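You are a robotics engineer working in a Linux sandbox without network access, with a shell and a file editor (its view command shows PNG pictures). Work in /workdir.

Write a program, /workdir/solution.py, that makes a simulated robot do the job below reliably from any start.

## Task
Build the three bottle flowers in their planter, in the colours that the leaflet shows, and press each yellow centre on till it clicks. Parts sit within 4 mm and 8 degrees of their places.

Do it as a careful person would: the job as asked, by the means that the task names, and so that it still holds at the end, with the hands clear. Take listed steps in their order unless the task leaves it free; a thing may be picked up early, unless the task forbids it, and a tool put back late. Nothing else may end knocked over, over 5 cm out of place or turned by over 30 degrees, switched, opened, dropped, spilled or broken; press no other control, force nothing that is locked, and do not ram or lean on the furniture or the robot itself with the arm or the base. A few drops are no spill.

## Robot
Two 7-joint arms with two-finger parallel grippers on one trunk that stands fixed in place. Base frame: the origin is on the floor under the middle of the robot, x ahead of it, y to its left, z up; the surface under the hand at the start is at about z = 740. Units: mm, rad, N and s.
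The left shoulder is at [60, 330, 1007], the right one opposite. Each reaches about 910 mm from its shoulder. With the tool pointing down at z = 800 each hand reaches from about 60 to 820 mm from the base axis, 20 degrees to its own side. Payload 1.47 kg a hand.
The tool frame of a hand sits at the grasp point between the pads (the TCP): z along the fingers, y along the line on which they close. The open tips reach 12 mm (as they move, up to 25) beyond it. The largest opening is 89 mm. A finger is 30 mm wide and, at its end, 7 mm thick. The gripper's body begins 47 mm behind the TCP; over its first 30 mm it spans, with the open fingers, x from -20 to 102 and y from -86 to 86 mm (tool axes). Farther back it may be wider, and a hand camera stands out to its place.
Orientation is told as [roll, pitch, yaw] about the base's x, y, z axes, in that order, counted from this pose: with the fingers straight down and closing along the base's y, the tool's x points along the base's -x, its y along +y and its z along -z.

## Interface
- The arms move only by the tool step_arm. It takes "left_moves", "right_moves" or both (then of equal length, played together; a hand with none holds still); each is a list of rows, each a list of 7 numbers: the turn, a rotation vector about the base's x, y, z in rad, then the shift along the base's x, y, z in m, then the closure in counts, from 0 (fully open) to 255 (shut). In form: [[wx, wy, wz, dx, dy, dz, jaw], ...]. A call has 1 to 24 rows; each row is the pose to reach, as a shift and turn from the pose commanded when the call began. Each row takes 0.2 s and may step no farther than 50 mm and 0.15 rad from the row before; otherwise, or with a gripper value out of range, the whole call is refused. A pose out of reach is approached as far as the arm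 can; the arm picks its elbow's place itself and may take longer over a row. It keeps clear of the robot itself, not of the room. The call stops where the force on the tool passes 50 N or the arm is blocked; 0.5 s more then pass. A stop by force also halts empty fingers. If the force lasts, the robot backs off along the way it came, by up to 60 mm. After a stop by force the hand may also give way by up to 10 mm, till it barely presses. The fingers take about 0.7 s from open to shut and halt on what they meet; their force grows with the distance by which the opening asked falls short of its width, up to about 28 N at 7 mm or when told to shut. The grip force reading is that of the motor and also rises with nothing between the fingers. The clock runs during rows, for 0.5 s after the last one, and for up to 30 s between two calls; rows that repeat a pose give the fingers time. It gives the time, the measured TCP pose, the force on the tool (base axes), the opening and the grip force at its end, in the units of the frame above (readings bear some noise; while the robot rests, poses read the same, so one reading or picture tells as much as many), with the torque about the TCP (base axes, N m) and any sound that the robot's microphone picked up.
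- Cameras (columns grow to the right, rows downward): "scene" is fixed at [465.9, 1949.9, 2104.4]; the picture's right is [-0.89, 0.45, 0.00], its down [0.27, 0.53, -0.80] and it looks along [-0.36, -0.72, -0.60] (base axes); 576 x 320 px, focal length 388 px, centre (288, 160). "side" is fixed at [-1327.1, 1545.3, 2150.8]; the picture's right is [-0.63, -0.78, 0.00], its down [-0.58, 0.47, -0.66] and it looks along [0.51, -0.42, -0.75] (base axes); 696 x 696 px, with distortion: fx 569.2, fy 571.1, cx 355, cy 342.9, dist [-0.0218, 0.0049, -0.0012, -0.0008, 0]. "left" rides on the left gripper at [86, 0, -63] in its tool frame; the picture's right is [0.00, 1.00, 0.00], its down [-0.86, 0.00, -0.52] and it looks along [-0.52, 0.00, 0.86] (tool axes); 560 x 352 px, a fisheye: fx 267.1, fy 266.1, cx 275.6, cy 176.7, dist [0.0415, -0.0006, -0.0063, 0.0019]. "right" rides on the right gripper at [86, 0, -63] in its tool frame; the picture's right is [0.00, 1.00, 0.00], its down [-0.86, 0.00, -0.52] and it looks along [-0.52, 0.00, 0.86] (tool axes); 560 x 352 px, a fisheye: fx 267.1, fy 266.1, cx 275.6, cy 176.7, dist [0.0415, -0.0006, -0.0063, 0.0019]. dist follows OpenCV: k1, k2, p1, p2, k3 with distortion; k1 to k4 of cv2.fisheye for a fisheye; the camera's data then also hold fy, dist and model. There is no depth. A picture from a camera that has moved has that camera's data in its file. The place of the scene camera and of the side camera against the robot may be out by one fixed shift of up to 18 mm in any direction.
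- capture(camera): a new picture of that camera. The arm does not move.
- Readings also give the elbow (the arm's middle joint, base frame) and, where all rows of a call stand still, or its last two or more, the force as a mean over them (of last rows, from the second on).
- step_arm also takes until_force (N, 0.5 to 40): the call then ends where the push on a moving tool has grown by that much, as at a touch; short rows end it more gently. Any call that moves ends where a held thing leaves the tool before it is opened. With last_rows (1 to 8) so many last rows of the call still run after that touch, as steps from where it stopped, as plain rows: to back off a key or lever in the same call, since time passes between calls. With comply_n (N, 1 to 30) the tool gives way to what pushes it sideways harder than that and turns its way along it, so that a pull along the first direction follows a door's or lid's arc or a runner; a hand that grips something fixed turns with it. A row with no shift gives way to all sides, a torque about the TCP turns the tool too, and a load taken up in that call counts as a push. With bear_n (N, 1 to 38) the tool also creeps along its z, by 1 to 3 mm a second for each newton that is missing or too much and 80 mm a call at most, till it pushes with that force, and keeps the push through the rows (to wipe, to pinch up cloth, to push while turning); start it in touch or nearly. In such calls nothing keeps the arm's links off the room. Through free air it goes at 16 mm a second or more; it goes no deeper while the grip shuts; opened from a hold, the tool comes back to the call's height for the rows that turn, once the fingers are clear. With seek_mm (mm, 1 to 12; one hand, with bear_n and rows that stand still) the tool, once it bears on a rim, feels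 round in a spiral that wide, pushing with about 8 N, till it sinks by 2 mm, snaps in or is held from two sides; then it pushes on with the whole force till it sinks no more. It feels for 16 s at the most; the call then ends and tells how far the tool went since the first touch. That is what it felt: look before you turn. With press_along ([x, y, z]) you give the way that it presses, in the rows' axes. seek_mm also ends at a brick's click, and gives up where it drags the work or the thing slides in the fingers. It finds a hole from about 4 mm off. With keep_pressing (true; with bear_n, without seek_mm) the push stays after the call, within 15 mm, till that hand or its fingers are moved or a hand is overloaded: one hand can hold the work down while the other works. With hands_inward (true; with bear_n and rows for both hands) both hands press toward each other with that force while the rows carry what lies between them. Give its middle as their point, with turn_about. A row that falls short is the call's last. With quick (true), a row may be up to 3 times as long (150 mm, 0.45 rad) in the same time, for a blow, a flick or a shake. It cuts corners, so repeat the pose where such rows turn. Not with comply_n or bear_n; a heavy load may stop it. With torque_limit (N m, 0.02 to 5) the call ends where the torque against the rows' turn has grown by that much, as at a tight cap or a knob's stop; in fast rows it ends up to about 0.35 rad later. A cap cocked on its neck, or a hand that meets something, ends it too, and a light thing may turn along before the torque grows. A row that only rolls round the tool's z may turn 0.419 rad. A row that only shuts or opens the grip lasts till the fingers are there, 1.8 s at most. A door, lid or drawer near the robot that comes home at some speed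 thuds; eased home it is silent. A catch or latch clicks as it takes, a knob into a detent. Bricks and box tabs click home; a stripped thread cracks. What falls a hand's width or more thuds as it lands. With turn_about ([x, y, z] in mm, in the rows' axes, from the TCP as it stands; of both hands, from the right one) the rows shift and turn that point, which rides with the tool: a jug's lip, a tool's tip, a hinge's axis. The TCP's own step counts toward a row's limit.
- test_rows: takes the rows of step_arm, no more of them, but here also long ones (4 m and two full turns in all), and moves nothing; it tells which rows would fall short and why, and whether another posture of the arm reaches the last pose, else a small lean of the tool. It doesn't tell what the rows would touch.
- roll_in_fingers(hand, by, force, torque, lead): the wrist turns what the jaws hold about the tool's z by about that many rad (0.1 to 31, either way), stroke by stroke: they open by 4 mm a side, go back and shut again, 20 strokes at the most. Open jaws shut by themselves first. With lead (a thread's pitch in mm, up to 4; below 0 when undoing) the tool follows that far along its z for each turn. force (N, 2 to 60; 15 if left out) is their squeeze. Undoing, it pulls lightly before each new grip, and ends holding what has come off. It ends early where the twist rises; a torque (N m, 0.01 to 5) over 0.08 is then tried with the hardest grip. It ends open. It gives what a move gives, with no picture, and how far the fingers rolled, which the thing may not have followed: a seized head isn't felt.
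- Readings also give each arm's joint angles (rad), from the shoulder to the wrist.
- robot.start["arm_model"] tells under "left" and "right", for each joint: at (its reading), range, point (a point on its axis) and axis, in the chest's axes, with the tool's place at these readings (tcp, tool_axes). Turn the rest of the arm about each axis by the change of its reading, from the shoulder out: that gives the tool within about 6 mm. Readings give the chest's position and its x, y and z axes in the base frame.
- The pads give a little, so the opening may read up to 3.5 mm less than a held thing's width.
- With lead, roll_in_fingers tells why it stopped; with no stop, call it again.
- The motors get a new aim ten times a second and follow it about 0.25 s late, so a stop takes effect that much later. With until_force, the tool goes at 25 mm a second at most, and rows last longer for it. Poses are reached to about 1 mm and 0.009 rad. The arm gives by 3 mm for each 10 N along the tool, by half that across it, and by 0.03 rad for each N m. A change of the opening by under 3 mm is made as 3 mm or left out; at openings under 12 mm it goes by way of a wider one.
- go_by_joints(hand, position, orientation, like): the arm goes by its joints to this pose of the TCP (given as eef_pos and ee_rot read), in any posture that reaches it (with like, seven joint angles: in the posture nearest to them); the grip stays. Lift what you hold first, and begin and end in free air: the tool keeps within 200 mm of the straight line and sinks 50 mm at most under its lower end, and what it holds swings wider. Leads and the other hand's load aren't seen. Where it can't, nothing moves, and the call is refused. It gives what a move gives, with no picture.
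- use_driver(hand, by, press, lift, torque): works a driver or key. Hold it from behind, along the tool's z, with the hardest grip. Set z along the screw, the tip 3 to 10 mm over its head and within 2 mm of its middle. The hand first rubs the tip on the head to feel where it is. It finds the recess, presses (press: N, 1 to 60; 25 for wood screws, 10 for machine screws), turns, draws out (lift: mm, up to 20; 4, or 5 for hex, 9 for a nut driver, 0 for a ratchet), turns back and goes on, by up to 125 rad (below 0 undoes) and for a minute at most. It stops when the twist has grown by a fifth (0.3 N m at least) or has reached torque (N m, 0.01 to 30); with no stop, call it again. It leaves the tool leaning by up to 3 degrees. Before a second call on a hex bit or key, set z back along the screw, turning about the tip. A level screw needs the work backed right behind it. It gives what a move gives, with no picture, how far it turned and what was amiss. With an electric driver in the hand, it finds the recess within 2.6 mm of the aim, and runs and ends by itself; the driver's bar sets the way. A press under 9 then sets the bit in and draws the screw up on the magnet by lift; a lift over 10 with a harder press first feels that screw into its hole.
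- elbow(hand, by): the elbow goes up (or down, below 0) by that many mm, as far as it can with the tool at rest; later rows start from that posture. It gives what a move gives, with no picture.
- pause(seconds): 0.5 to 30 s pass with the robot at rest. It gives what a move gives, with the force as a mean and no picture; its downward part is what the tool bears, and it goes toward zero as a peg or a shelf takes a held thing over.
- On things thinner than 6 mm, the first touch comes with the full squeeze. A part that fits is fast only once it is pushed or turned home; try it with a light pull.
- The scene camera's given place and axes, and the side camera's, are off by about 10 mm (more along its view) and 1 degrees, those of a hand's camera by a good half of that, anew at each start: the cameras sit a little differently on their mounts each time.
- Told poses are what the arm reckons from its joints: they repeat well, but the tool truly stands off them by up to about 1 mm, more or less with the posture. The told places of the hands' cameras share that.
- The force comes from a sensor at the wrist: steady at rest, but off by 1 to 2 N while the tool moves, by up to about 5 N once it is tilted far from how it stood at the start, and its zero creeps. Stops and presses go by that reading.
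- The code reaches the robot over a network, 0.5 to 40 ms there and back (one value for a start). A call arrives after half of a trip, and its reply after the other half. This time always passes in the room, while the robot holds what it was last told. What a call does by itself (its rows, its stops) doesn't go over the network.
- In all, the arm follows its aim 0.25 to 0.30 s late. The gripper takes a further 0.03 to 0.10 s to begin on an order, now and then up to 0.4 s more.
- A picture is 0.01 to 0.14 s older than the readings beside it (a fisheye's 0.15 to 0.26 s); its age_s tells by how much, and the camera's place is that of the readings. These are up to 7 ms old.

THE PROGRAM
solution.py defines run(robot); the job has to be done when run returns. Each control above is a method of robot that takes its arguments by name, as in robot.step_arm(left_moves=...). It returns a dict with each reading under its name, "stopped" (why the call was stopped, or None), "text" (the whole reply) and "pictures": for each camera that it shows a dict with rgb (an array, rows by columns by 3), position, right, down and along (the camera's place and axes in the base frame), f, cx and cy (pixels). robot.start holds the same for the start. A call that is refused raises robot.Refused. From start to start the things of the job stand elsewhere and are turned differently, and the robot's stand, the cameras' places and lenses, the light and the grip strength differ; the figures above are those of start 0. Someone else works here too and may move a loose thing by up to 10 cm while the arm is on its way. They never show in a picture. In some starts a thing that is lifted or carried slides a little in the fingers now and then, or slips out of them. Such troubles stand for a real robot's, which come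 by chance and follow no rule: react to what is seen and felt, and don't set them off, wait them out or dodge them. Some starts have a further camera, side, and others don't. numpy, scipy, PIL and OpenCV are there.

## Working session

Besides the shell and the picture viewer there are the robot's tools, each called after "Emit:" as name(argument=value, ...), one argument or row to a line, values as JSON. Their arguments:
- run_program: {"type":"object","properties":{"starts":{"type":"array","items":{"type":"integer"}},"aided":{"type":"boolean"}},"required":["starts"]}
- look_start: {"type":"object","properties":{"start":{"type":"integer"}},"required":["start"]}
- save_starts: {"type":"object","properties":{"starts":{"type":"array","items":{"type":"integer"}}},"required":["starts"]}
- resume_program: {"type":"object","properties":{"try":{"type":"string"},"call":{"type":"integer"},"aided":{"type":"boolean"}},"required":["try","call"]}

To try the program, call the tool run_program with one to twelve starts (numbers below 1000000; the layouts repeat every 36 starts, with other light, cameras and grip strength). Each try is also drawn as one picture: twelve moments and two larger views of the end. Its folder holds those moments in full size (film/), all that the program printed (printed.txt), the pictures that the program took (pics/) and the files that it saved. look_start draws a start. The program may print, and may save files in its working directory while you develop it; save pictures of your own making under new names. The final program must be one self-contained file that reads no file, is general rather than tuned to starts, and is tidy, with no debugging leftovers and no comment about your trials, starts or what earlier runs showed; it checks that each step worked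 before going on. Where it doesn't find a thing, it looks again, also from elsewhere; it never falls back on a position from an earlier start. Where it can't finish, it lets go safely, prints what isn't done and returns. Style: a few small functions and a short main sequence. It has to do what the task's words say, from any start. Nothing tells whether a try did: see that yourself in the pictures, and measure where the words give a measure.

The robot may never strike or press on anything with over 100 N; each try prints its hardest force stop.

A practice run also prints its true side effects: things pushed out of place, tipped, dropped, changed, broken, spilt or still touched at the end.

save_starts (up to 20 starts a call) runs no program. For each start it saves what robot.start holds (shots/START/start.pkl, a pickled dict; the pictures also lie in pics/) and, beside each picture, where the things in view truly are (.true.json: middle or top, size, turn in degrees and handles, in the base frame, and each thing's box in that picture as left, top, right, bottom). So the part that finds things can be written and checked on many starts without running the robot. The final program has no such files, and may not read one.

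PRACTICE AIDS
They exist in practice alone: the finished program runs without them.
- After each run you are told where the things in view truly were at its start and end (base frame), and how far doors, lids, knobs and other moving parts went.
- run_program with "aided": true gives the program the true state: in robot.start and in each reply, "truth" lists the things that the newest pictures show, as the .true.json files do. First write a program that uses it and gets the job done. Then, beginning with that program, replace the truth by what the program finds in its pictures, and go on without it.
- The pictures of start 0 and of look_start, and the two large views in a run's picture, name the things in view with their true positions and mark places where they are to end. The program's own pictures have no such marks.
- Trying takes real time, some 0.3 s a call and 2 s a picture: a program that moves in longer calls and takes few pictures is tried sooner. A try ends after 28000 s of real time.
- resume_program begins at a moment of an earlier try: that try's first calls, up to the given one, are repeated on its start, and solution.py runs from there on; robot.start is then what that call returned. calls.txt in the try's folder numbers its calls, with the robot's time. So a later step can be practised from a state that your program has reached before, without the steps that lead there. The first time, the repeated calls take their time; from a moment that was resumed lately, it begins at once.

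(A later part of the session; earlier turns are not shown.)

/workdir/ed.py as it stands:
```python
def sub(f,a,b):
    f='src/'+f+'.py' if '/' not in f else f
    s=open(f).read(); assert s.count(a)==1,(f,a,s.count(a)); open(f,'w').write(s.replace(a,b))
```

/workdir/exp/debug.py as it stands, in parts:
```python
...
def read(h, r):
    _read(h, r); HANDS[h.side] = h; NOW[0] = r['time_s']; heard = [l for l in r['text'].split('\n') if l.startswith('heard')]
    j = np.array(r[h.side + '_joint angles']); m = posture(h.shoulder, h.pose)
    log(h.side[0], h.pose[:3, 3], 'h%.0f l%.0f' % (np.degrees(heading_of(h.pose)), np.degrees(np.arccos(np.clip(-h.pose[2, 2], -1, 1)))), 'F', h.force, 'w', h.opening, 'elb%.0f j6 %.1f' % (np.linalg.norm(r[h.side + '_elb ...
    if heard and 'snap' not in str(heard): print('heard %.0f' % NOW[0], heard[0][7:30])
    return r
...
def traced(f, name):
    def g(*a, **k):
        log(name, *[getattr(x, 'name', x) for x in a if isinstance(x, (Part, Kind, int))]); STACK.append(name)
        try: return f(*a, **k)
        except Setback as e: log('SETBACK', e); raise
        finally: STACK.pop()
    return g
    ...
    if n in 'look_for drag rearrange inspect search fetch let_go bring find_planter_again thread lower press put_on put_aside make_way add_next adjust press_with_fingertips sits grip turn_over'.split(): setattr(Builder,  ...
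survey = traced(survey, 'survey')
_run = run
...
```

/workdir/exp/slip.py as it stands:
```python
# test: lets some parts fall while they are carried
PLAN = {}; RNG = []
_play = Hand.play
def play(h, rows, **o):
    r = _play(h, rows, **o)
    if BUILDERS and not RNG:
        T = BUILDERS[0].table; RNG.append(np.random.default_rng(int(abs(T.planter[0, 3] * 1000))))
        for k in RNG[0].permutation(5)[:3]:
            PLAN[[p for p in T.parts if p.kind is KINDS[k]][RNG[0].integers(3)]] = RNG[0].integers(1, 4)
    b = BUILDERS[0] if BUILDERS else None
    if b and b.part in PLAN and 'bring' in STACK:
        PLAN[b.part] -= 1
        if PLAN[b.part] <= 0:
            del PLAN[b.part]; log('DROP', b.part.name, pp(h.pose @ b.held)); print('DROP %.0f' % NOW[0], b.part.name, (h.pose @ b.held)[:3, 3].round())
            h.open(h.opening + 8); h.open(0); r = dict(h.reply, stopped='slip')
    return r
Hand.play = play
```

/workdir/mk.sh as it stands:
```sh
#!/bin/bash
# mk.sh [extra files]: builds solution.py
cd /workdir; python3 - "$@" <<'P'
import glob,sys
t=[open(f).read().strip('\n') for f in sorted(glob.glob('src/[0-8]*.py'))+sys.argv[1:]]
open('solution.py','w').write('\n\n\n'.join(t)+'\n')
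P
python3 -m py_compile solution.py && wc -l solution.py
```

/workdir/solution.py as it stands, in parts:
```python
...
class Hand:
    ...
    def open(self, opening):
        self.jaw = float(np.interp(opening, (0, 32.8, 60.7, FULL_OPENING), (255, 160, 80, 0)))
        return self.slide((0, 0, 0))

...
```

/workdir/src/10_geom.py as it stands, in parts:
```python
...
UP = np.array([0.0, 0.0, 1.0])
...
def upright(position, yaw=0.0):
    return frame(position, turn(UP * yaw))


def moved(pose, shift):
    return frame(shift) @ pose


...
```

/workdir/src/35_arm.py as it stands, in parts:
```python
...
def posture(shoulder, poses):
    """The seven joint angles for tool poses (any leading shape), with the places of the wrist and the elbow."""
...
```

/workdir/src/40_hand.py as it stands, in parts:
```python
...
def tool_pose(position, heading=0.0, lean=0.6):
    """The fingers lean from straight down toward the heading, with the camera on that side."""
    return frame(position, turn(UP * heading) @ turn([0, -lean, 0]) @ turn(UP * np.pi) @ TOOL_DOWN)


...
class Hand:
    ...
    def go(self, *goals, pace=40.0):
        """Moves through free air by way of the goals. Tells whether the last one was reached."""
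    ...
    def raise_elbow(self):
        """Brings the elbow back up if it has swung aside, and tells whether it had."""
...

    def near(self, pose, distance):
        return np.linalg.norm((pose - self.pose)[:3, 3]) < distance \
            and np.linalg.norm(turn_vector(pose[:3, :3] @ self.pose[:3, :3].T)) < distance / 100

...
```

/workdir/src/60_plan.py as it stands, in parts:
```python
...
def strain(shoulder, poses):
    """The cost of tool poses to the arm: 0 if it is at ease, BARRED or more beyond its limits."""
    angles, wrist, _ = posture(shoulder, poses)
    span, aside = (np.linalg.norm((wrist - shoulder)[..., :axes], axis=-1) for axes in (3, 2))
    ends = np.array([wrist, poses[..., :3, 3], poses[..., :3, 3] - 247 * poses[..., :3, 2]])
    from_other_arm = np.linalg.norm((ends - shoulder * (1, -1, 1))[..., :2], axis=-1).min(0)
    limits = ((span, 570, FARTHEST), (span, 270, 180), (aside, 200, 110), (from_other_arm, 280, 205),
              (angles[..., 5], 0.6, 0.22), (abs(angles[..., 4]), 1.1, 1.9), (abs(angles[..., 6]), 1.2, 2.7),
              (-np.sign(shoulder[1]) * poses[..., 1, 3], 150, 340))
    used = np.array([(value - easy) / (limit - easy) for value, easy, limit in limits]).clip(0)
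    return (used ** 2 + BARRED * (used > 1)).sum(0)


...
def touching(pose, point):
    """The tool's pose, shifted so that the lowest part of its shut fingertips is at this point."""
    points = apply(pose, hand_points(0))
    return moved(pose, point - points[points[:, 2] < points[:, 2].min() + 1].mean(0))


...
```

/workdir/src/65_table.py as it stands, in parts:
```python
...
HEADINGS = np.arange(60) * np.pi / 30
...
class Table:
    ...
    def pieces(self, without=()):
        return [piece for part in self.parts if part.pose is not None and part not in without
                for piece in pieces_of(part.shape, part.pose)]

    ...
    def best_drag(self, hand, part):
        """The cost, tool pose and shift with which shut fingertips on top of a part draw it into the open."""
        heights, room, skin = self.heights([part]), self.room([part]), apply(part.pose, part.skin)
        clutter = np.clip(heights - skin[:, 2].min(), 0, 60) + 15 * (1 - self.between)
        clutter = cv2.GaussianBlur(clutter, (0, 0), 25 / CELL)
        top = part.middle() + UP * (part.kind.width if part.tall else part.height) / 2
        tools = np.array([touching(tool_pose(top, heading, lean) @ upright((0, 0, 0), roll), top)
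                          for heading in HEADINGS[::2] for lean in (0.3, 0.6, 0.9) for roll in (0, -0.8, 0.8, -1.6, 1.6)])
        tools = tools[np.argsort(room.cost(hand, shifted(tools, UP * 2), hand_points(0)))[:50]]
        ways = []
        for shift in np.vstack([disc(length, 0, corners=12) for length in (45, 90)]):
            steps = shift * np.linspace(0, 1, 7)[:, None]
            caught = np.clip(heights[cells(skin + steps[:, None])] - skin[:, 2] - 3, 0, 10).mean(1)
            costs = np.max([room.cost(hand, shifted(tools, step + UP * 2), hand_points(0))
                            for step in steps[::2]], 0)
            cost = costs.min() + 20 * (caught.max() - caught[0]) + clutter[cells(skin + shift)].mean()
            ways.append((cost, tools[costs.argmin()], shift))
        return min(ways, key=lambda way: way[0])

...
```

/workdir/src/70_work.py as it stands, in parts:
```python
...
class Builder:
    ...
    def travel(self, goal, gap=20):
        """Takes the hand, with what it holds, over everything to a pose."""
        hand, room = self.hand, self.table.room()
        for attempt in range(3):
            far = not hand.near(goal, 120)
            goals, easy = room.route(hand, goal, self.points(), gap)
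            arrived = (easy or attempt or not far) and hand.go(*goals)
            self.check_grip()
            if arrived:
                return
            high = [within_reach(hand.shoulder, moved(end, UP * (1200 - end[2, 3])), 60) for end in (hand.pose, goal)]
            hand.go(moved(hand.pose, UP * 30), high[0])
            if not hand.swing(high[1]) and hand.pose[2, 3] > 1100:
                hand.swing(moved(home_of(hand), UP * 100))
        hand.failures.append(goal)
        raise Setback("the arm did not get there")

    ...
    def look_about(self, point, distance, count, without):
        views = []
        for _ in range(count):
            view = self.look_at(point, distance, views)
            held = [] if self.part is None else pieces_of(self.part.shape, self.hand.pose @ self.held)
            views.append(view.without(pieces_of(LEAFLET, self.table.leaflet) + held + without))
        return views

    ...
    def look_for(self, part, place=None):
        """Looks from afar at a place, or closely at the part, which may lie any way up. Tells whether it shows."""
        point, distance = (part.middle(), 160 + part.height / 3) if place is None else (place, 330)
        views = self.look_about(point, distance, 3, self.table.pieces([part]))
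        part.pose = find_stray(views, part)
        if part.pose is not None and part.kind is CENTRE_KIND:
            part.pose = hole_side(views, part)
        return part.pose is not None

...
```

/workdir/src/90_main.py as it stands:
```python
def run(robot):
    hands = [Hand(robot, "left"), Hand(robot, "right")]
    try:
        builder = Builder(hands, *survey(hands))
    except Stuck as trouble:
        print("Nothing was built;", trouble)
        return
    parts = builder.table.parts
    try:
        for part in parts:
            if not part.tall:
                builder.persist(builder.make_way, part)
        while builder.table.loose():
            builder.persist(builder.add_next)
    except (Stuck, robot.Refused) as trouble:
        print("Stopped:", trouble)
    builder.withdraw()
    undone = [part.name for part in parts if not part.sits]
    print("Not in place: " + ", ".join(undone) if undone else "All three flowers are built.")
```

```bash
cd /workdir && cp -r src keep/src_v7 && python3 - <<'P'
from ed import sub
sub('70_work','''        views = self.look_about(point, distance, 3, self.table.pieces([part]))
''','''        unlike = [other for other in self.table.parts if part.colour not in other.shape]
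        views = self.look_about(point, distance, 3, self.table.pieces([part, *unlike]))
''')
sub('70_work','''            arrived = (easy or attempt or not far) and hand.go(*goals)
''','''            easy = easy and (self.part is not None or not hand.wound())
            arrived = (easy or attempt or not far) and hand.go(*goals)
''')
sub('70_work','''            hand.go(moved(hand.pose, UP * 30), high[0])
''','''            hand.raise_elbow()
            hand.go(moved(hand.pose, UP * 30), high[0])
''')
sub('40_hand','''    def near(self, pose, distance):''','''    def wound(self):
        """Whether the upper arm has rolled far from its usual posture."""
        return abs(self.reply[self.side + "_joint angles"][2]) > 0.7

    def near(self, pose, distance):''')
sub('60_plan','''              (angles[..., 5], 0.6, 0.22), (abs(angles[..., 4]), 1.1, 1.9), (abs(angles[..., 6]), 1.2, 2.7),
              (-np.sign(shoulder[1]) * poses[..., 1, 3], 150, 340))''','''              (angles[..., 5], 0.6, 0.22), (angles[..., 5], 2.1, 2.55), (abs(angles[..., 4]), 1.1, 1.9),
              (abs(angles[..., 6]), 1.2, 2.7), (-np.sign(shoulder[1]) * poses[..., 1, 3], 150, 340))''')
sub('65_table','''        tools = np.array([touching(tool_pose(top, heading, lean) @ upright((0, 0, 0), roll), top)
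                          for heading in HEADINGS[::2] for lean in (0.3, 0.6, 0.9) for roll in (0, -0.8, 0.8, -1.6, 1.6)])''','''        tools = np.array([touching(tool_pose(top, way, lean) @ upright((0, 0, 0), roll), top)
                          for way in HEADINGS[::2] for lean in (0.3, 0.6, 0.9) for roll in (0, -0.8, 0.8, -1.6, 1.6)])''')
P
awk 'length>120 {print FILENAME": "FNR}' src/*.py; ls runs | tail -12; cat lg.sh; head -5 runs/026_start120/calls.txt; ls runs/026_start120
```

```text
023_start123
024_start122
024_start123
025_start122
026_start118
026_start120
026_start122
026_start123
026_start124
026_start125
026_start126
026_start127
#!/bin/bash
# lg.sh run from_time to_time
awk -v a=${2:-0} -v b=${3:-99999} '$1>=a && $1<=b' runs/$1/log.txt | sed -E 's/stopped in row ([0-9]+) \((left|right) hand\): the force on the tool changed.*as.*heard/TOUCH\1 heard/; s/stopped in row ([0-9]+) \((left|right) hand\): the force on the tool changed.*/TOUCH\1/; s/ elb[0-9]+ j6 [0-9.-]+//; s/(\. )+//; s/ +/ /g; s/\[ /[/g; s/ \]/]/g' | cut -c1-140
1 2.0 s step_arm
2 5.4 s go_by_joints
3 6.8 s step_arm
4 10.2 s go_by_joints
5 11.3 s step_arm
calls.txt
film
film.png
log.txt
pics
printed.txt
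shots.pkl
solution.py
```

```bash
cd /workdir && python3 - <<'P'
from ed import sub
sub('exp/debug.py',"'elb%.0f j6 %.1f' % (np.linalg.norm(r[h.side + '_elbow'] - m[2]), j[5])","'elb%.0f j6 %.1f j3 %.1f' % (np.linalg.norm(r[h.side + '_elbow'] - m[2]), j[5], j[2])")
s=open('exp/debug.py').read()
s=s.replace("survey = traced(survey, 'survey')","survey = traced(survey, 'survey'); Hand.swing = traced(Hand.swing, 'swing')")
open('exp/debug.py','w').write(s)
P
./mk.sh src/90_main.py exp/debug.py exp/slip.py; python3 -m pyflakes solution.py 2>/dev/null | head
```

```text
1818 solution.py
```

Emit:
run_program(
  starts=[124,127,128,129,130,131,132,133],
)

```text
start 124: the program ran to its end; ended at 1194 s after 675 calls; force stops 0; side effects: none; picture: runs/027_start124/film.png
truly, at the start (base frame, mm): plaster planter middle [527.0, 31.0, 780.0], turned -110.0 degrees; flower stem middle [405.0, -345.0, 826.0], turned -90.0 degrees; leaf sleeve middle [398.0, -263.0, 787.0], turned -90.0 degrees; large petal ring middle [778.0, 508.0, 749.0], turned 109.0 degrees; small petal ring middle [352.0, 354.0, 758.0], turned 116.0 degrees; flower stem middle [490.0, -345.0, 826.0], turned -90.0 degrees; leaf sleeve middle [490.0, -263.0, 787.0], turned -90.0 degrees; large petal ring middle [388.0, 180.0, 749.0], turned -169.0 degrees; small petal ring middle [551.0, 475.0, 758.0], turned 14.0 degrees; flower stem middle [575.0, -345.0, 826.0], turned -90.0 degrees; leaf sleeve middle [582.0, -263.0, 787.0], turned -90.0 degrees; large petal ring middle [362.0, 537.0, 751.0], turned 115.0 degrees; small petal ring middle [463.0, 557.0, 749.0], turned 147.0 degrees; flower centre middle [324.0, -27.0, 747.0], turned -179.0 degrees; flower centre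 middle [551.0, -488.0, 747.0], turned 128.0 degrees; flower centre middle [360.0, 72.0, 747.0], turned -121.0 degrees
truly, at the end (base frame, mm): plaster planter middle [527.0, 31.0, 780.0], turned -110.0 degrees; flower stem middle [494.0, -58.0, 833.0], turned -52.0 degrees; leaf sleeve middle [560.0, 118.0, 838.0], turned -86.0 degrees; large petal ring middle [559.0, 119.0, 885.0], turned 71.0 degrees; small petal ring middle [561.0, 120.0, 904.0], turned 64.0 degrees; flower stem middle [528.0, 31.0, 867.0], turned -59.0 degrees; leaf sleeve middle [495.0, -59.0, 824.0], turned -85.0 degrees; large petal ring middle [528.0, 31.0, 905.0], turned -170.0 degrees; small petal ring middle [530.0, 30.0, 924.0], turned -8.0 degrees; flower stem middle [560.0, 119.0, 847.0], turned -63.0 degrees; leaf sleeve middle [528.0, 30.0, 858.0], turned -86.0 degrees; large petal ring middle [495.0, -58.0, 871.0], turned 129.0 degrees; small petal ring middle [494.0, -57.0, 890.0], turned 135.0 degrees; flower centre middle [495.0, -58.0, 907.0], turned -151.0 degrees; flower centre middle [560.0, 119.0, 921.0], turned -134.0 degrees; flower centre middle [528.0, 31.0, 941.0], turned -123.0 degrees
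DROP 488 purple large ring [684. 358. 954.]
heard 489 thud
Going on after a setback: the purple large ring has slipped out of the fingers
DROP 670 orange small ring [495. 137. 955.]
heard 672 thud
Going on after a setback: the orange small ring has slipped out of the fingers
DROP 1048 yellow centre [ 550. -488.  963.]
heard 1049 thud
Going on after a setback: the yellow centre has slipped out of the fingers
All three flowers are built.
real 2340 cpu 127 pics 149

start 127: the program ran to its end; ended at 1357 s after 748 calls; force stops 0; side effects: none; picture: runs/027_start127/film.png
truly, at the start (base frame, mm): plaster planter middle [604.0, 24.0, 780.0], turned -89.0 degrees; flower stem middle [494.0, -350.0, 826.0], turned -95.0 degrees; leaf sleeve middle [494.0, -267.0, 787.0], turned -95.0 degrees; large petal ring middle [697.0, 379.0, 758.0], turned -55.0 degrees; small petal ring middle [690.0, 531.0, 749.0], turned 155.0 degrees; flower stem middle [578.0, -358.0, 826.0], turned -95.0 degrees; leaf sleeve middle [586.0, -276.0, 787.0], turned -95.0 degrees; large petal ring middle [463.0, 129.0, 749.0], turned 116.0 degrees; small petal ring middle [730.0, 116.0, 749.0], turned 9.0 degrees; flower stem middle [663.0, -366.0, 826.0], turned -95.0 degrees; leaf sleeve middle [678.0, -285.0, 787.0], turned -95.0 degrees; large petal ring middle [452.0, 301.0, 755.0], turned 100.0 degrees; small petal ring middle [602.0, 307.0, 758.0], turned -85.0 degrees; flower centre middle [682.0, -481.0, 747.0], turned 173.0 degrees; flower centre middle [491.0, 31.0, 747.0], turned 138.0 degrees; flower centre middle [498.0, -72.0, 747.0], turned -147.0 degrees
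truly, at the end (base frame, mm): plaster planter middle [604.0, 24.0, 780.0], turned -89.0 degrees; flower stem middle [604.0, 24.0, 867.0], turned -8.0 degrees; leaf sleeve middle [604.0, 23.0, 858.0], turned -64.0 degrees; large petal ring middle [602.0, 118.0, 885.0], turned -148.0 degrees; small petal ring middle [601.0, 119.0, 904.0], turned 157.0 degrees; flower stem middle [606.0, -70.0, 833.0], turned -96.0 degrees; leaf sleeve middle [607.0, -71.0, 824.0], turned -63.0 degrees; large petal ring middle [604.0, 25.0, 905.0], turned 91.0 degrees; small petal ring middle [606.0, 25.0, 924.0], turned 12.0 degrees; flower stem middle [602.0, 118.0, 847.0], turned -45.0 degrees; leaf sleeve middle [602.0, 117.0, 838.0], turned -63.0 degrees; large petal ring middle [606.0, -69.0, 871.0], turned 32.0 degrees; small petal ring middle [608.0, -71.0, 890.0], turned -59.0 degrees; flower centre middle [606.0, -69.0, 907.0], turned 34.0 degrees; flower centre middle [604.0, 25.0, 941.0], turned 120.0 degrees; flower centre middle [602.0, 118.0, 921.0], turned -66.0 degrees
DROP 198 green stem [547.  25. 849.]
heard 199 thud
Going on after a setback: the green stem has slipped out of the fingers
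DROP 476 green sleeve [564. -19. 974.]
heard 478 thud
Going on after a setback: the green sleeve has slipped out of the fingers
Going on after a setback: the green sleeve had to be set right first
DROP 1065 yellow centre [ 638. -348.  938.]
heard 1066 thud
Going on after a setback: the yellow centre has slipped out of the fingers
Going on after a setback: the yellow centre had to be set right first
Going on after a setback: the yellow centre had to be set right first
All three flowers are built.
real 2497 cpu 213 pics 175

start 128: the program ran to its end; ended at 1359 s after 781 calls; force stops 0; side effects: none; picture: runs/027_start128/film.png
truly, at the start (base frame, mm): plaster planter middle [453.0, 44.0, 780.0], turned -86.0 degrees; flower stem middle [355.0, -345.0, 826.0], turned -90.0 degrees; leaf sleeve middle [348.0, -263.0, 787.0], turned -90.0 degrees; large petal ring middle [359.0, 270.0, 758.0], turned -169.0 degrees; small petal ring middle [335.0, 47.0, 749.0], turned -138.0 degrees; flower stem middle [440.0, -345.0, 826.0], turned -90.0 degrees; leaf sleeve middle [440.0, -263.0, 787.0], turned -90.0 degrees; large petal ring middle [291.0, 383.0, 759.0], turned 167.0 degrees; small petal ring middle [292.0, 179.0, 749.0], turned -78.0 degrees; flower stem middle [525.0, -345.0, 826.0], turned -90.0 degrees; leaf sleeve middle [532.0, -263.0, 787.0], turned -90.0 degrees; large petal ring middle [605.0, 563.0, 749.0], turned -94.0 degrees; small petal ring middle [622.0, 440.0, 749.0], turned -8.0 degrees; flower centre middle [371.0, -62.0, 747.0], turned 106.0 degrees; flower centre middle [264.0, -310.0, 747.0], turned 161.0 degrees; flower centre middle [740.0, -257.0, 747.0], turned 76.0 degrees
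truly, at the end (base frame, mm): plaster planter middle [453.0, 44.0, 780.0], turned -86.0 degrees; flower stem middle [458.0, -50.0, 833.0], turned -60.0 degrees; leaf sleeve middle [448.0, 137.0, 838.0], turned -62.0 degrees; large petal ring middle [448.0, 138.0, 885.0], turned 153.0 degrees; small petal ring middle [448.0, 140.0, 904.0], turned 87.0 degrees; flower stem middle [447.0, 138.0, 847.0], turned -47.0 degrees; leaf sleeve middle [453.0, 43.0, 858.0], turned -61.0 degrees; large petal ring middle [453.0, 44.0, 905.0], turned -87.0 degrees; small petal ring middle [452.0, 43.0, 924.0], turned -130.0 degrees; flower stem middle [453.0, 44.0, 867.0], turned -56.0 degrees; leaf sleeve middle [459.0, -51.0, 824.0], turned -62.0 degrees; large petal ring middle [459.0, -50.0, 871.0], turned -146.0 degrees; small petal ring middle [459.0, -51.0, 890.0], turned -57.0 degrees; flower centre middle [453.0, 44.0, 941.0], turned 105.0 degrees; flower centre middle [458.0, -50.0, 907.0], turned 113.0 degrees; flower centre middle [448.0, 138.0, 921.0], turned 119.0 degrees
DROP 104 green stem [401. 105. 831.]
Going on after a setback: the green stem has slipped out of the fingers
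DROP 489 green sleeve [473. -94. 925.]
heard 491 thud
Going on after a setback: the green sleeve has slipped out of the fingers
Going on after a setback: the green sleeve had to be set right first
DROP 1008 blue small ring [419.  -1. 990.]
heard 1009 thud
Going on after a setback: the blue small ring has slipped out of the fingers
All three flowers are built.
real 2533 cpu 189 pics 162

start 129: the program ran to its end; ended at 1520 s after 857 calls; force stops 0; side effects: none; picture: runs/027_start129/film.png
truly, at the start (base frame, mm): plaster planter middle [638.0, 3.0, 780.0], turned -91.0 degrees; flower stem middle [585.0, -427.0, 826.0], turned -82.0 degrees; leaf sleeve middle [567.0, -347.0, 787.0], turned -82.0 degrees; large petal ring middle [898.0, 312.0, 749.0], turned 94.0 degrees; small petal ring middle [472.0, 61.0, 749.0], turned 108.0 degrees; flower stem middle [670.0, -414.0, 826.0], turned -82.0 degrees; leaf sleeve middle [658.0, -333.0, 787.0], turned -82.0 degrees; large petal ring middle [504.0, 184.0, 758.0], turned -72.0 degrees; small petal ring middle [540.0, -44.0, 749.0], turned 40.0 degrees; flower stem middle [754.0, -402.0, 826.0], turned -82.0 degrees; leaf sleeve middle [749.0, -320.0, 787.0], turned -82.0 degrees; large petal ring middle [747.0, 33.0, 749.0], turned 166.0 degrees; small petal ring middle [727.0, 298.0, 758.0], turned 100.0 degrees; flower centre middle [612.0, -468.0, 752.0], turned -168.0 degrees; flower centre middle [657.0, -154.0, 747.0], turned 92.0 degrees; flower centre middle [475.0, -116.0, 747.0], turned 162.0 degrees
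truly, at the end (base frame, mm): plaster planter middle [638.0, 4.0, 780.0], turned -91.0 degrees; flower stem middle [638.0, 4.0, 867.0], turned 154.0 degrees; leaf sleeve middle [637.0, -91.0, 824.0], turned -65.0 degrees; large petal ring middle [639.0, 98.0, 885.0], turned 29.0 degrees; small petal ring middle [640.0, 100.0, 904.0], turned 82.0 degrees; flower stem middle [639.0, 98.0, 847.0], turned -171.0 degrees; leaf sleeve middle [640.0, 97.0, 838.0], turned -66.0 degrees; large petal ring middle [638.0, 4.0, 905.0], turned -91.0 degrees; small petal ring middle [636.0, 5.0, 924.0], turned 154.0 degrees; leaf sleeve middle [638.0, 3.0, 858.0], turned -65.0 degrees; large petal ring middle [637.0, -90.0, 871.0], turned 29.0 degrees; small petal ring middle [637.0, -88.0, 890.0], turned 82.0 degrees; flower centre middle [638.0, 4.0, 941.0], turned -97.0 degrees; flower centre middle [637.0, -90.0, 907.0], turned 108.0 degrees; flower centre middle [639.0, 98.0, 921.0], turned -96.0 degrees
DROP 179 green stem [ 582. -301.  866.]
heard 181 thud
Going on after a setback: the green stem has slipped out of the fingers
heard 374 thud, thud
Going on after a setback: the green stem has slipped out of the fingers
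DROP 768 red large ring [644. -36. 939.]
Going on after a setback: the red large ring has slipped out of the fingers
DROP 1255 yellow centre [593. 133. 953.]
Going on after a setback: the yellow centre has slipped out of the fingers
Going on after a setback: the yellow centre had to be set right first
Going on after a setback: the yellow centre had to be set right first
All three flowers are built.
real 2734 cpu 210 pics 191

start 130: the program ran to its end; ended at 1844 s after 1055 calls; force stops 0; side effects: none; picture: runs/027_start130/film.png
truly, at the start (base frame, mm): plaster planter middle [478.0, 126.0, 780.0], turned -86.0 degrees; flower stem middle [439.0, -280.0, 826.0], turned -87.0 degrees; leaf sleeve middle [427.0, -199.0, 787.0], turned -87.0 degrees; large petal ring middle [605.0, 621.0, 749.0], turned -104.0 degrees; small petal ring middle [573.0, 199.0, 749.0], turned 107.0 degrees; flower stem middle [524.0, -275.0, 826.0], turned -87.0 degrees; leaf sleeve middle [519.0, -193.0, 787.0], turned -87.0 degrees; large petal ring middle [362.0, 533.0, 758.0], turned 74.0 degrees; small petal ring middle [367.0, 116.0, 749.0], turned 8.0 degrees; flower stem middle [609.0, -270.0, 826.0], turned -87.0 degrees; leaf sleeve middle [611.0, -188.0, 787.0], turned -87.0 degrees; large petal ring middle [759.0, 446.0, 749.0], turned -111.0 degrees; small petal ring middle [577.0, 307.0, 758.0], turned 114.0 degrees; flower centre middle [527.0, -475.0, 747.0], turned -146.0 degrees; flower centre middle [340.0, -310.0, 747.0], turned 1.0 degrees; flower centre middle [426.0, -76.0, 756.0], turned -135.0 degrees
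truly, at the end (base frame, mm): plaster planter middle [501.0, 106.0, 780.0], turned -85.0 degrees; leaf sleeve middle [493.0, 199.0, 838.0], turned -59.0 degrees; large petal ring middle [493.0, 200.0, 885.0], turned -144.0 degrees; small petal ring middle [491.0, 200.0, 904.0], turned 157.0 degrees; flower stem middle [493.0, 200.0, 847.0], turned 90.0 degrees; leaf sleeve middle [510.0, 12.0, 824.0], turned -61.0 degrees; large petal ring middle [501.0, 107.0, 905.0], turned 95.0 degrees; small petal ring middle [502.0, 107.0, 924.0], turned 16.0 degrees; flower stem middle [501.0, 106.0, 867.0], turned -73.0 degrees; leaf sleeve middle [501.0, 105.0, 858.0], turned -60.0 degrees; large petal ring middle [509.0, 13.0, 871.0], turned 154.0 degrees; small petal ring middle [509.0, 14.0, 890.0], turned 87.0 degrees; flower centre middle [501.0, 106.0, 941.0], turned -148.0 degrees; flower centre middle [493.0, 200.0, 921.0], turned 64.0 degrees; flower centre middle [509.0, 12.0, 907.0], turned -145.0 degrees; flower first parts board middle [459.0, 416.0, 750.0], turned -95.0 degrees
DROP 105 green stem [443. 169. 831.]
Going on after a setback: the green stem has slipped out of the fingers
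DROP 595 pink large ring [435. 289. 974.]
heard 597 thud
Going on after a setback: the pink large ring has slipped out of the fingers
DROP 982 yellow centre [539.  60. 940.]
heard 983 thud
Going on after a setback: the yellow centre has slipped out of the fingers
Going on after a setback: the yellow centre had to be set right first
Going on after a setback: the yellow centre had to be set right first
heard 1584 thud
Going on after a setback: the yellow centre is not on its flower
Going on after a setback: the yellow centre had to be set right first
All three flowers are built.
real 3386 cpu 247 pics 205

start 131: the program ran to its end; ended at 1893 s after 982 calls; force stops 1, the hardest at 50 N; side effects: none; picture: runs/027_start131/film.png
truly, at the start (base frame, mm): plaster planter middle [640.0, 100.0, 780.0], turned -90.0 degrees; flower stem middle [574.0, -313.0, 826.0], turned -90.0 degrees; leaf sleeve middle [568.0, -231.0, 787.0], turned -90.0 degrees; large petal ring middle [686.0, 481.0, 759.0], turned 123.0 degrees; small petal ring middle [733.0, 215.0, 749.0], turned 34.0 degrees; flower stem middle [659.0, -314.0, 826.0], turned -90.0 degrees; leaf sleeve middle [660.0, -232.0, 787.0], turned -90.0 degrees; large petal ring middle [520.0, 230.0, 749.0], turned 58.0 degrees; small petal ring middle [739.0, 132.0, 749.0], turned 91.0 degrees; flower stem middle [744.0, -314.0, 826.0], turned -90.0 degrees; leaf sleeve middle [752.0, -232.0, 787.0], turned -90.0 degrees; large petal ring middle [494.0, 543.0, 753.0], turned 0.0 degrees; small petal ring middle [581.0, 438.0, 758.0], turned -103.0 degrees; flower centre middle [560.0, 8.0, 747.0], turned 78.0 degrees; flower centre middle [787.0, -15.0, 747.0], turned 15.0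 degrees; flower centre middle [487.0, -15.0, 747.0], turned -155.0 degrees
truly, at the end (base frame, mm): plaster planter middle [654.0, 101.0, 780.0], turned -85.0 degrees; flower stem middle [646.0, 195.0, 847.0], turned -71.0 degrees; leaf sleeve middle [646.0, 194.0, 838.0], turned -59.0 degrees; large petal ring middle [646.0, 194.0, 885.0], turned 95.0 degrees; small petal ring middle [646.0, 197.0, 904.0], turned 89.0 degrees; flower stem middle [664.0, 8.0, 833.0], turned -109.0 degrees; leaf sleeve middle [664.0, 7.0, 824.0], turned -66.0 degrees; large petal ring middle [654.0, 101.0, 905.0], turned -81.0 degrees; small petal ring middle [656.0, 102.0, 924.0], turned 18.0 degrees; flower stem middle [654.0, 101.0, 867.0], turned -92.0 degrees; leaf sleeve middle [655.0, 100.0, 858.0], turned -60.0 degrees; large petal ring middle [664.0, 8.0, 871.0], turned -157.0 degrees; small petal ring middle [663.0, 7.0, 890.0], turned -127.0 degrees; flower centre middle [664.0, 8.0, 907.0], turned 144.0 degrees; flower centre middle [654.0, 101.0, 941.0], turned 39.0 degrees; flower centre middle [646.0, 195.0, 921.0], turned -156.0 degrees
DROP 415 green sleeve [ 744. -215.  975.]
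heard 416 thud
Going on after a setback: the green sleeve has slipped out of the fingers
Going on after a setback: the green sleeve had to be set right first
Going on after a setback: the green sleeve had to be set right first
Going on after a setback: the green sleeve had to be set right first
Going on after a setback: the green sleeve had to be set right first
DROP 1107 pink large ring [588. 116. 974.]
heard 1108 thud
Going on after a setback: the pink large ring has slipped out of the fingers
Going on after a setback: the arm did not get there
DROP 1670 yellow centre [606.  77. 974.]
heard 1671 thud
Going on after a setback: the yellow centre has slipped out of the fingers
All three flowers are built.
real 3340 cpu 348 pics 217

start 132: the program ran to its end; ended at 1440 s after 825 calls; force stops 0; side effects: none; picture: runs/027_start132/film.png
truly, at the start (base frame, mm): plaster planter middle [528.0, 21.0, 780.0], turned -85.0 degrees; flower stem middle [444.0, -399.0, 826.0], turned -87.0 degrees; leaf sleeve middle [433.0, -317.0, 787.0], turned -87.0 degrees; large petal ring middle [642.0, 15.0, 749.0], turned -69.0 degrees; small petal ring middle [540.0, 415.0, 759.0], turned -74.0 degrees; flower stem middle [529.0, -395.0, 826.0], turned -87.0 degrees; leaf sleeve middle [525.0, -313.0, 787.0], turned -87.0 degrees; large petal ring middle [435.0, 484.0, 749.0], turned 159.0 degrees; small petal ring middle [449.0, 298.0, 758.0], turned 143.0 degrees; flower stem middle [614.0, -391.0, 826.0], turned -87.0 degrees; leaf sleeve middle [617.0, -308.0, 787.0], turned -87.0 degrees; large petal ring middle [408.0, 124.0, 749.0], turned -91.0 degrees; small petal ring middle [538.0, 258.0, 758.0], turned -92.0 degrees; flower centre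 middle [758.0, -322.0, 747.0], turned 6.0 degrees; flower centre middle [659.0, -114.0, 747.0], turned 99.0 degrees; flower centre middle [435.0, -164.0, 752.0], turned -139.0 degrees
truly, at the end (base frame, mm): plaster planter middle [528.0, 21.0, 780.0], turned -85.0 degrees; flower stem middle [536.0, -73.0, 833.0], turned -62.0 degrees; leaf sleeve middle [529.0, 20.0, 858.0], turned -59.0 degrees; large petal ring middle [520.0, 116.0, 885.0], turned -25.0 degrees; small petal ring middle [521.0, 114.0, 904.0], turned -55.0 degrees; flower stem middle [529.0, 21.0, 867.0], turned -55.0 degrees; leaf sleeve middle [537.0, -74.0, 824.0], turned -60.0 degrees; large petal ring middle [529.0, 20.0, 905.0], turned 155.0 degrees; small petal ring middle [530.0, 19.0, 924.0], turned -56.0 degrees; flower stem middle [520.0, 115.0, 847.0], turned -23.0 degrees; leaf sleeve middle [521.0, 114.0, 838.0], turned -59.0 degrees; large petal ring middle [536.0, -73.0, 871.0], turned 95.0 degrees; small petal ring middle [538.0, -75.0, 890.0], turned -55.0 degrees; flower centre middle [529.0, 21.0, 941.0], turned 5.0 degrees; flower centre middle [536.0, -73.0, 907.0], turned 86.0 degrees; flower centre middle [520.0, 116.0, 921.0], turned -136.0 degrees
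DROP 195 green stem [472.  84. 829.]
Going on after a setback: the green stem has slipped out of the fingers
DROP 679 pink large ring [435. 483. 957.]
heard 681 thud
Going on after a setback: the pink large ring has slipped out of the fingers
DROP 933 white small ring [543.  74. 973.]
Going on after a setback: the white small ring has slipped out of the fingers
Going on after a setback: the white small ring had to be set right first
All three flowers are built.
real 2619 cpu 200 pics 174

start 133: the program ran to its end; ended at 464 s after 263 calls; force stops 0; side effects: none; picture: runs/027_start133/film.png
truly, at the start (base frame, mm): plaster planter middle [547.0, -69.0, 780.0], turned -88.0 degrees; flower stem middle [479.0, -464.0, 826.0], turned -89.0 degrees; leaf sleeve middle [472.0, -382.0, 787.0], turned -89.0 degrees; large petal ring middle [820.0, 337.0, 749.0], turned 168.0 degrees; small petal ring middle [722.0, 248.0, 753.0], turned -85.0 degrees; flower stem middle [564.0, -463.0, 826.0], turned -89.0 degrees; leaf sleeve middle [564.0, -381.0, 787.0], turned -89.0 degrees; large petal ring middle [617.0, 197.0, 758.0], turned 7.0 degrees; small petal ring middle [653.0, -68.0, 749.0], turned 85.0 degrees; flower stem middle [649.0, -462.0, 826.0], turned -89.0 degrees; leaf sleeve middle [656.0, -380.0, 787.0], turned -89.0 degrees; large petal ring middle [636.0, 436.0, 749.0], turned -34.0 degrees; small petal ring middle [398.0, 37.0, 749.0], turned 149.0 degrees; flower centre middle [575.0, -497.0, 756.0], turned 177.0 degrees; flower centre middle [654.0, 25.0, 747.0], turned 22.0 degrees; flower centre middle [693.0, -155.0, 747.0], turned -139.0 degrees
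truly, at the end (base frame, mm): plaster planter middle [547.0, -69.0, 780.0], turned -88.0 degrees; flower stem middle [547.0, -69.0, 867.0], turned -91.0 degrees; leaf sleeve middle [472.0, -382.0, 787.0], turned -89.0 degrees; large petal ring middle [820.0, 337.0, 749.0], turned 168.0 degrees; small petal ring middle [722.0, 248.0, 753.0], turned -85.0 degrees; flower stem middle [564.0, -463.0, 826.0], turned -89.0 degrees; leaf sleeve middle [564.0, -381.0, 787.0], turned -89.0 degrees; large petal ring middle [617.0, 197.0, 758.0], turned 7.0 degrees; small petal ring middle [653.0, -68.0, 749.0], turned 85.0 degrees; flower stem middle [499.0, -89.0, 744.0], turned -3.0 degrees; leaf sleeve middle [656.0, -380.0, 787.0], turned -89.0 degrees; large petal ring middle [636.0, 436.0, 749.0], turned -34.0 degrees; small petal ring middle [398.0, 37.0, 749.0], turned 149.0 degrees; flower centre middle [575.0, -497.0, 756.0], turned 177.0 degrees; flower centre middle [654.0, 25.0, 747.0], turned 22.0 degrees; flower centre middle [693.0, -155.0, 747.0], turned -139.0 degrees
DROP 150 green stem [ 494. -173.  815.]
Going on after a setback: the green stem has slipped out of the fingers
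Stopped: the green stem is lost
Not in place: green stem, green stem, green sleeve, green sleeve, green sleeve, red large ring, pink large ring, purple large ring, blue small ring, white small ring, orange small ring, yellow centre, yellow centre, yellow centre
real 855 cpu 89 pics 60
```

```bash
cd /workdir; ./lg.sh 027_start133 145 300 | grep -v '^ *[0-9]* [lr] ' | head -60; cat show.py
```

```text
 150 DROP green stem [494.2 -173.1 814.9] ax[0.2 0.2] yaw 32
 153 SETBACK the green stem has slipped out of the fingers
 153 SETBACK the green stem has slipped out of the fingers
 153 SETBACK the green stem has slipped out of the fingers
 153 search green stem
 153 look_for green stem
 156 pic 24
 160 pic 25
 173 pic 26
 173 settle ['green', 'yellow'] [495.1 -164.1 742.9] ax[0.1 1. -0.] yaw 90 d [0.8 0.7 -4.9] share 0.70
 173 look_for green stem
 181 pic 27
 186 pic 28
 193 pic 29
 193 settle ['green', 'yellow'] [523.5 -55.2 806.9] ax[-0.3 -0.7 -0.7] yaw -100 d [36.6 65.8 84.5] share 0.20
 193 look_for green stem
 202 swing
 206 pic 30
 210 pic 31
 214 swing
 224 pic 32
 224 settle ['green', 'yellow'] [494.8 -164.6 744.4] ax[0. 1. 0.] yaw 90 d [1.1 2. -3.5] share 0.73
 224 look_for green stem
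 234 pic 33
 238 swing
 244 pic 34
 250 pic 35
 250 settle ['green', 'yellow'] [537.3 -69. 844.] ax[-0.3 -0.4 -0.9] yaw -130 d [48.4 49. 118.1] share 0.17
 250 look_for green stem
 257 swing
 262 pic 36
 266 pic 37
 271 pic 38
 271 look_for green stem
 277 pic 39
 283 pic 40
 291 pic 41
# show.py run idx... : sheet of pictures
import sys,pickle,cv2,numpy as np
S=pickle.load(open(f'runs/{sys.argv[1]}/shots.pkl','rb'))
ims=[]
for i in map(int,sys.argv[2:]):
    im=np.ascontiguousarray(S[i]['pic']['rgb'][...,::-1]).copy(); cv2.putText(im,str(i)+' '+S[i]['name'][-30:],(5,18),0,.5,(0,255,255),1); ims.append(im)
n=2 if len(ims)<=4 else 3
while len(ims)%n: ims.append(ims[0]*0)
cv2.imwrite('v/a.png',np.vstack([np.hstack(ims[k:k+n]) for k in range(0,len(ims),n)]))
```

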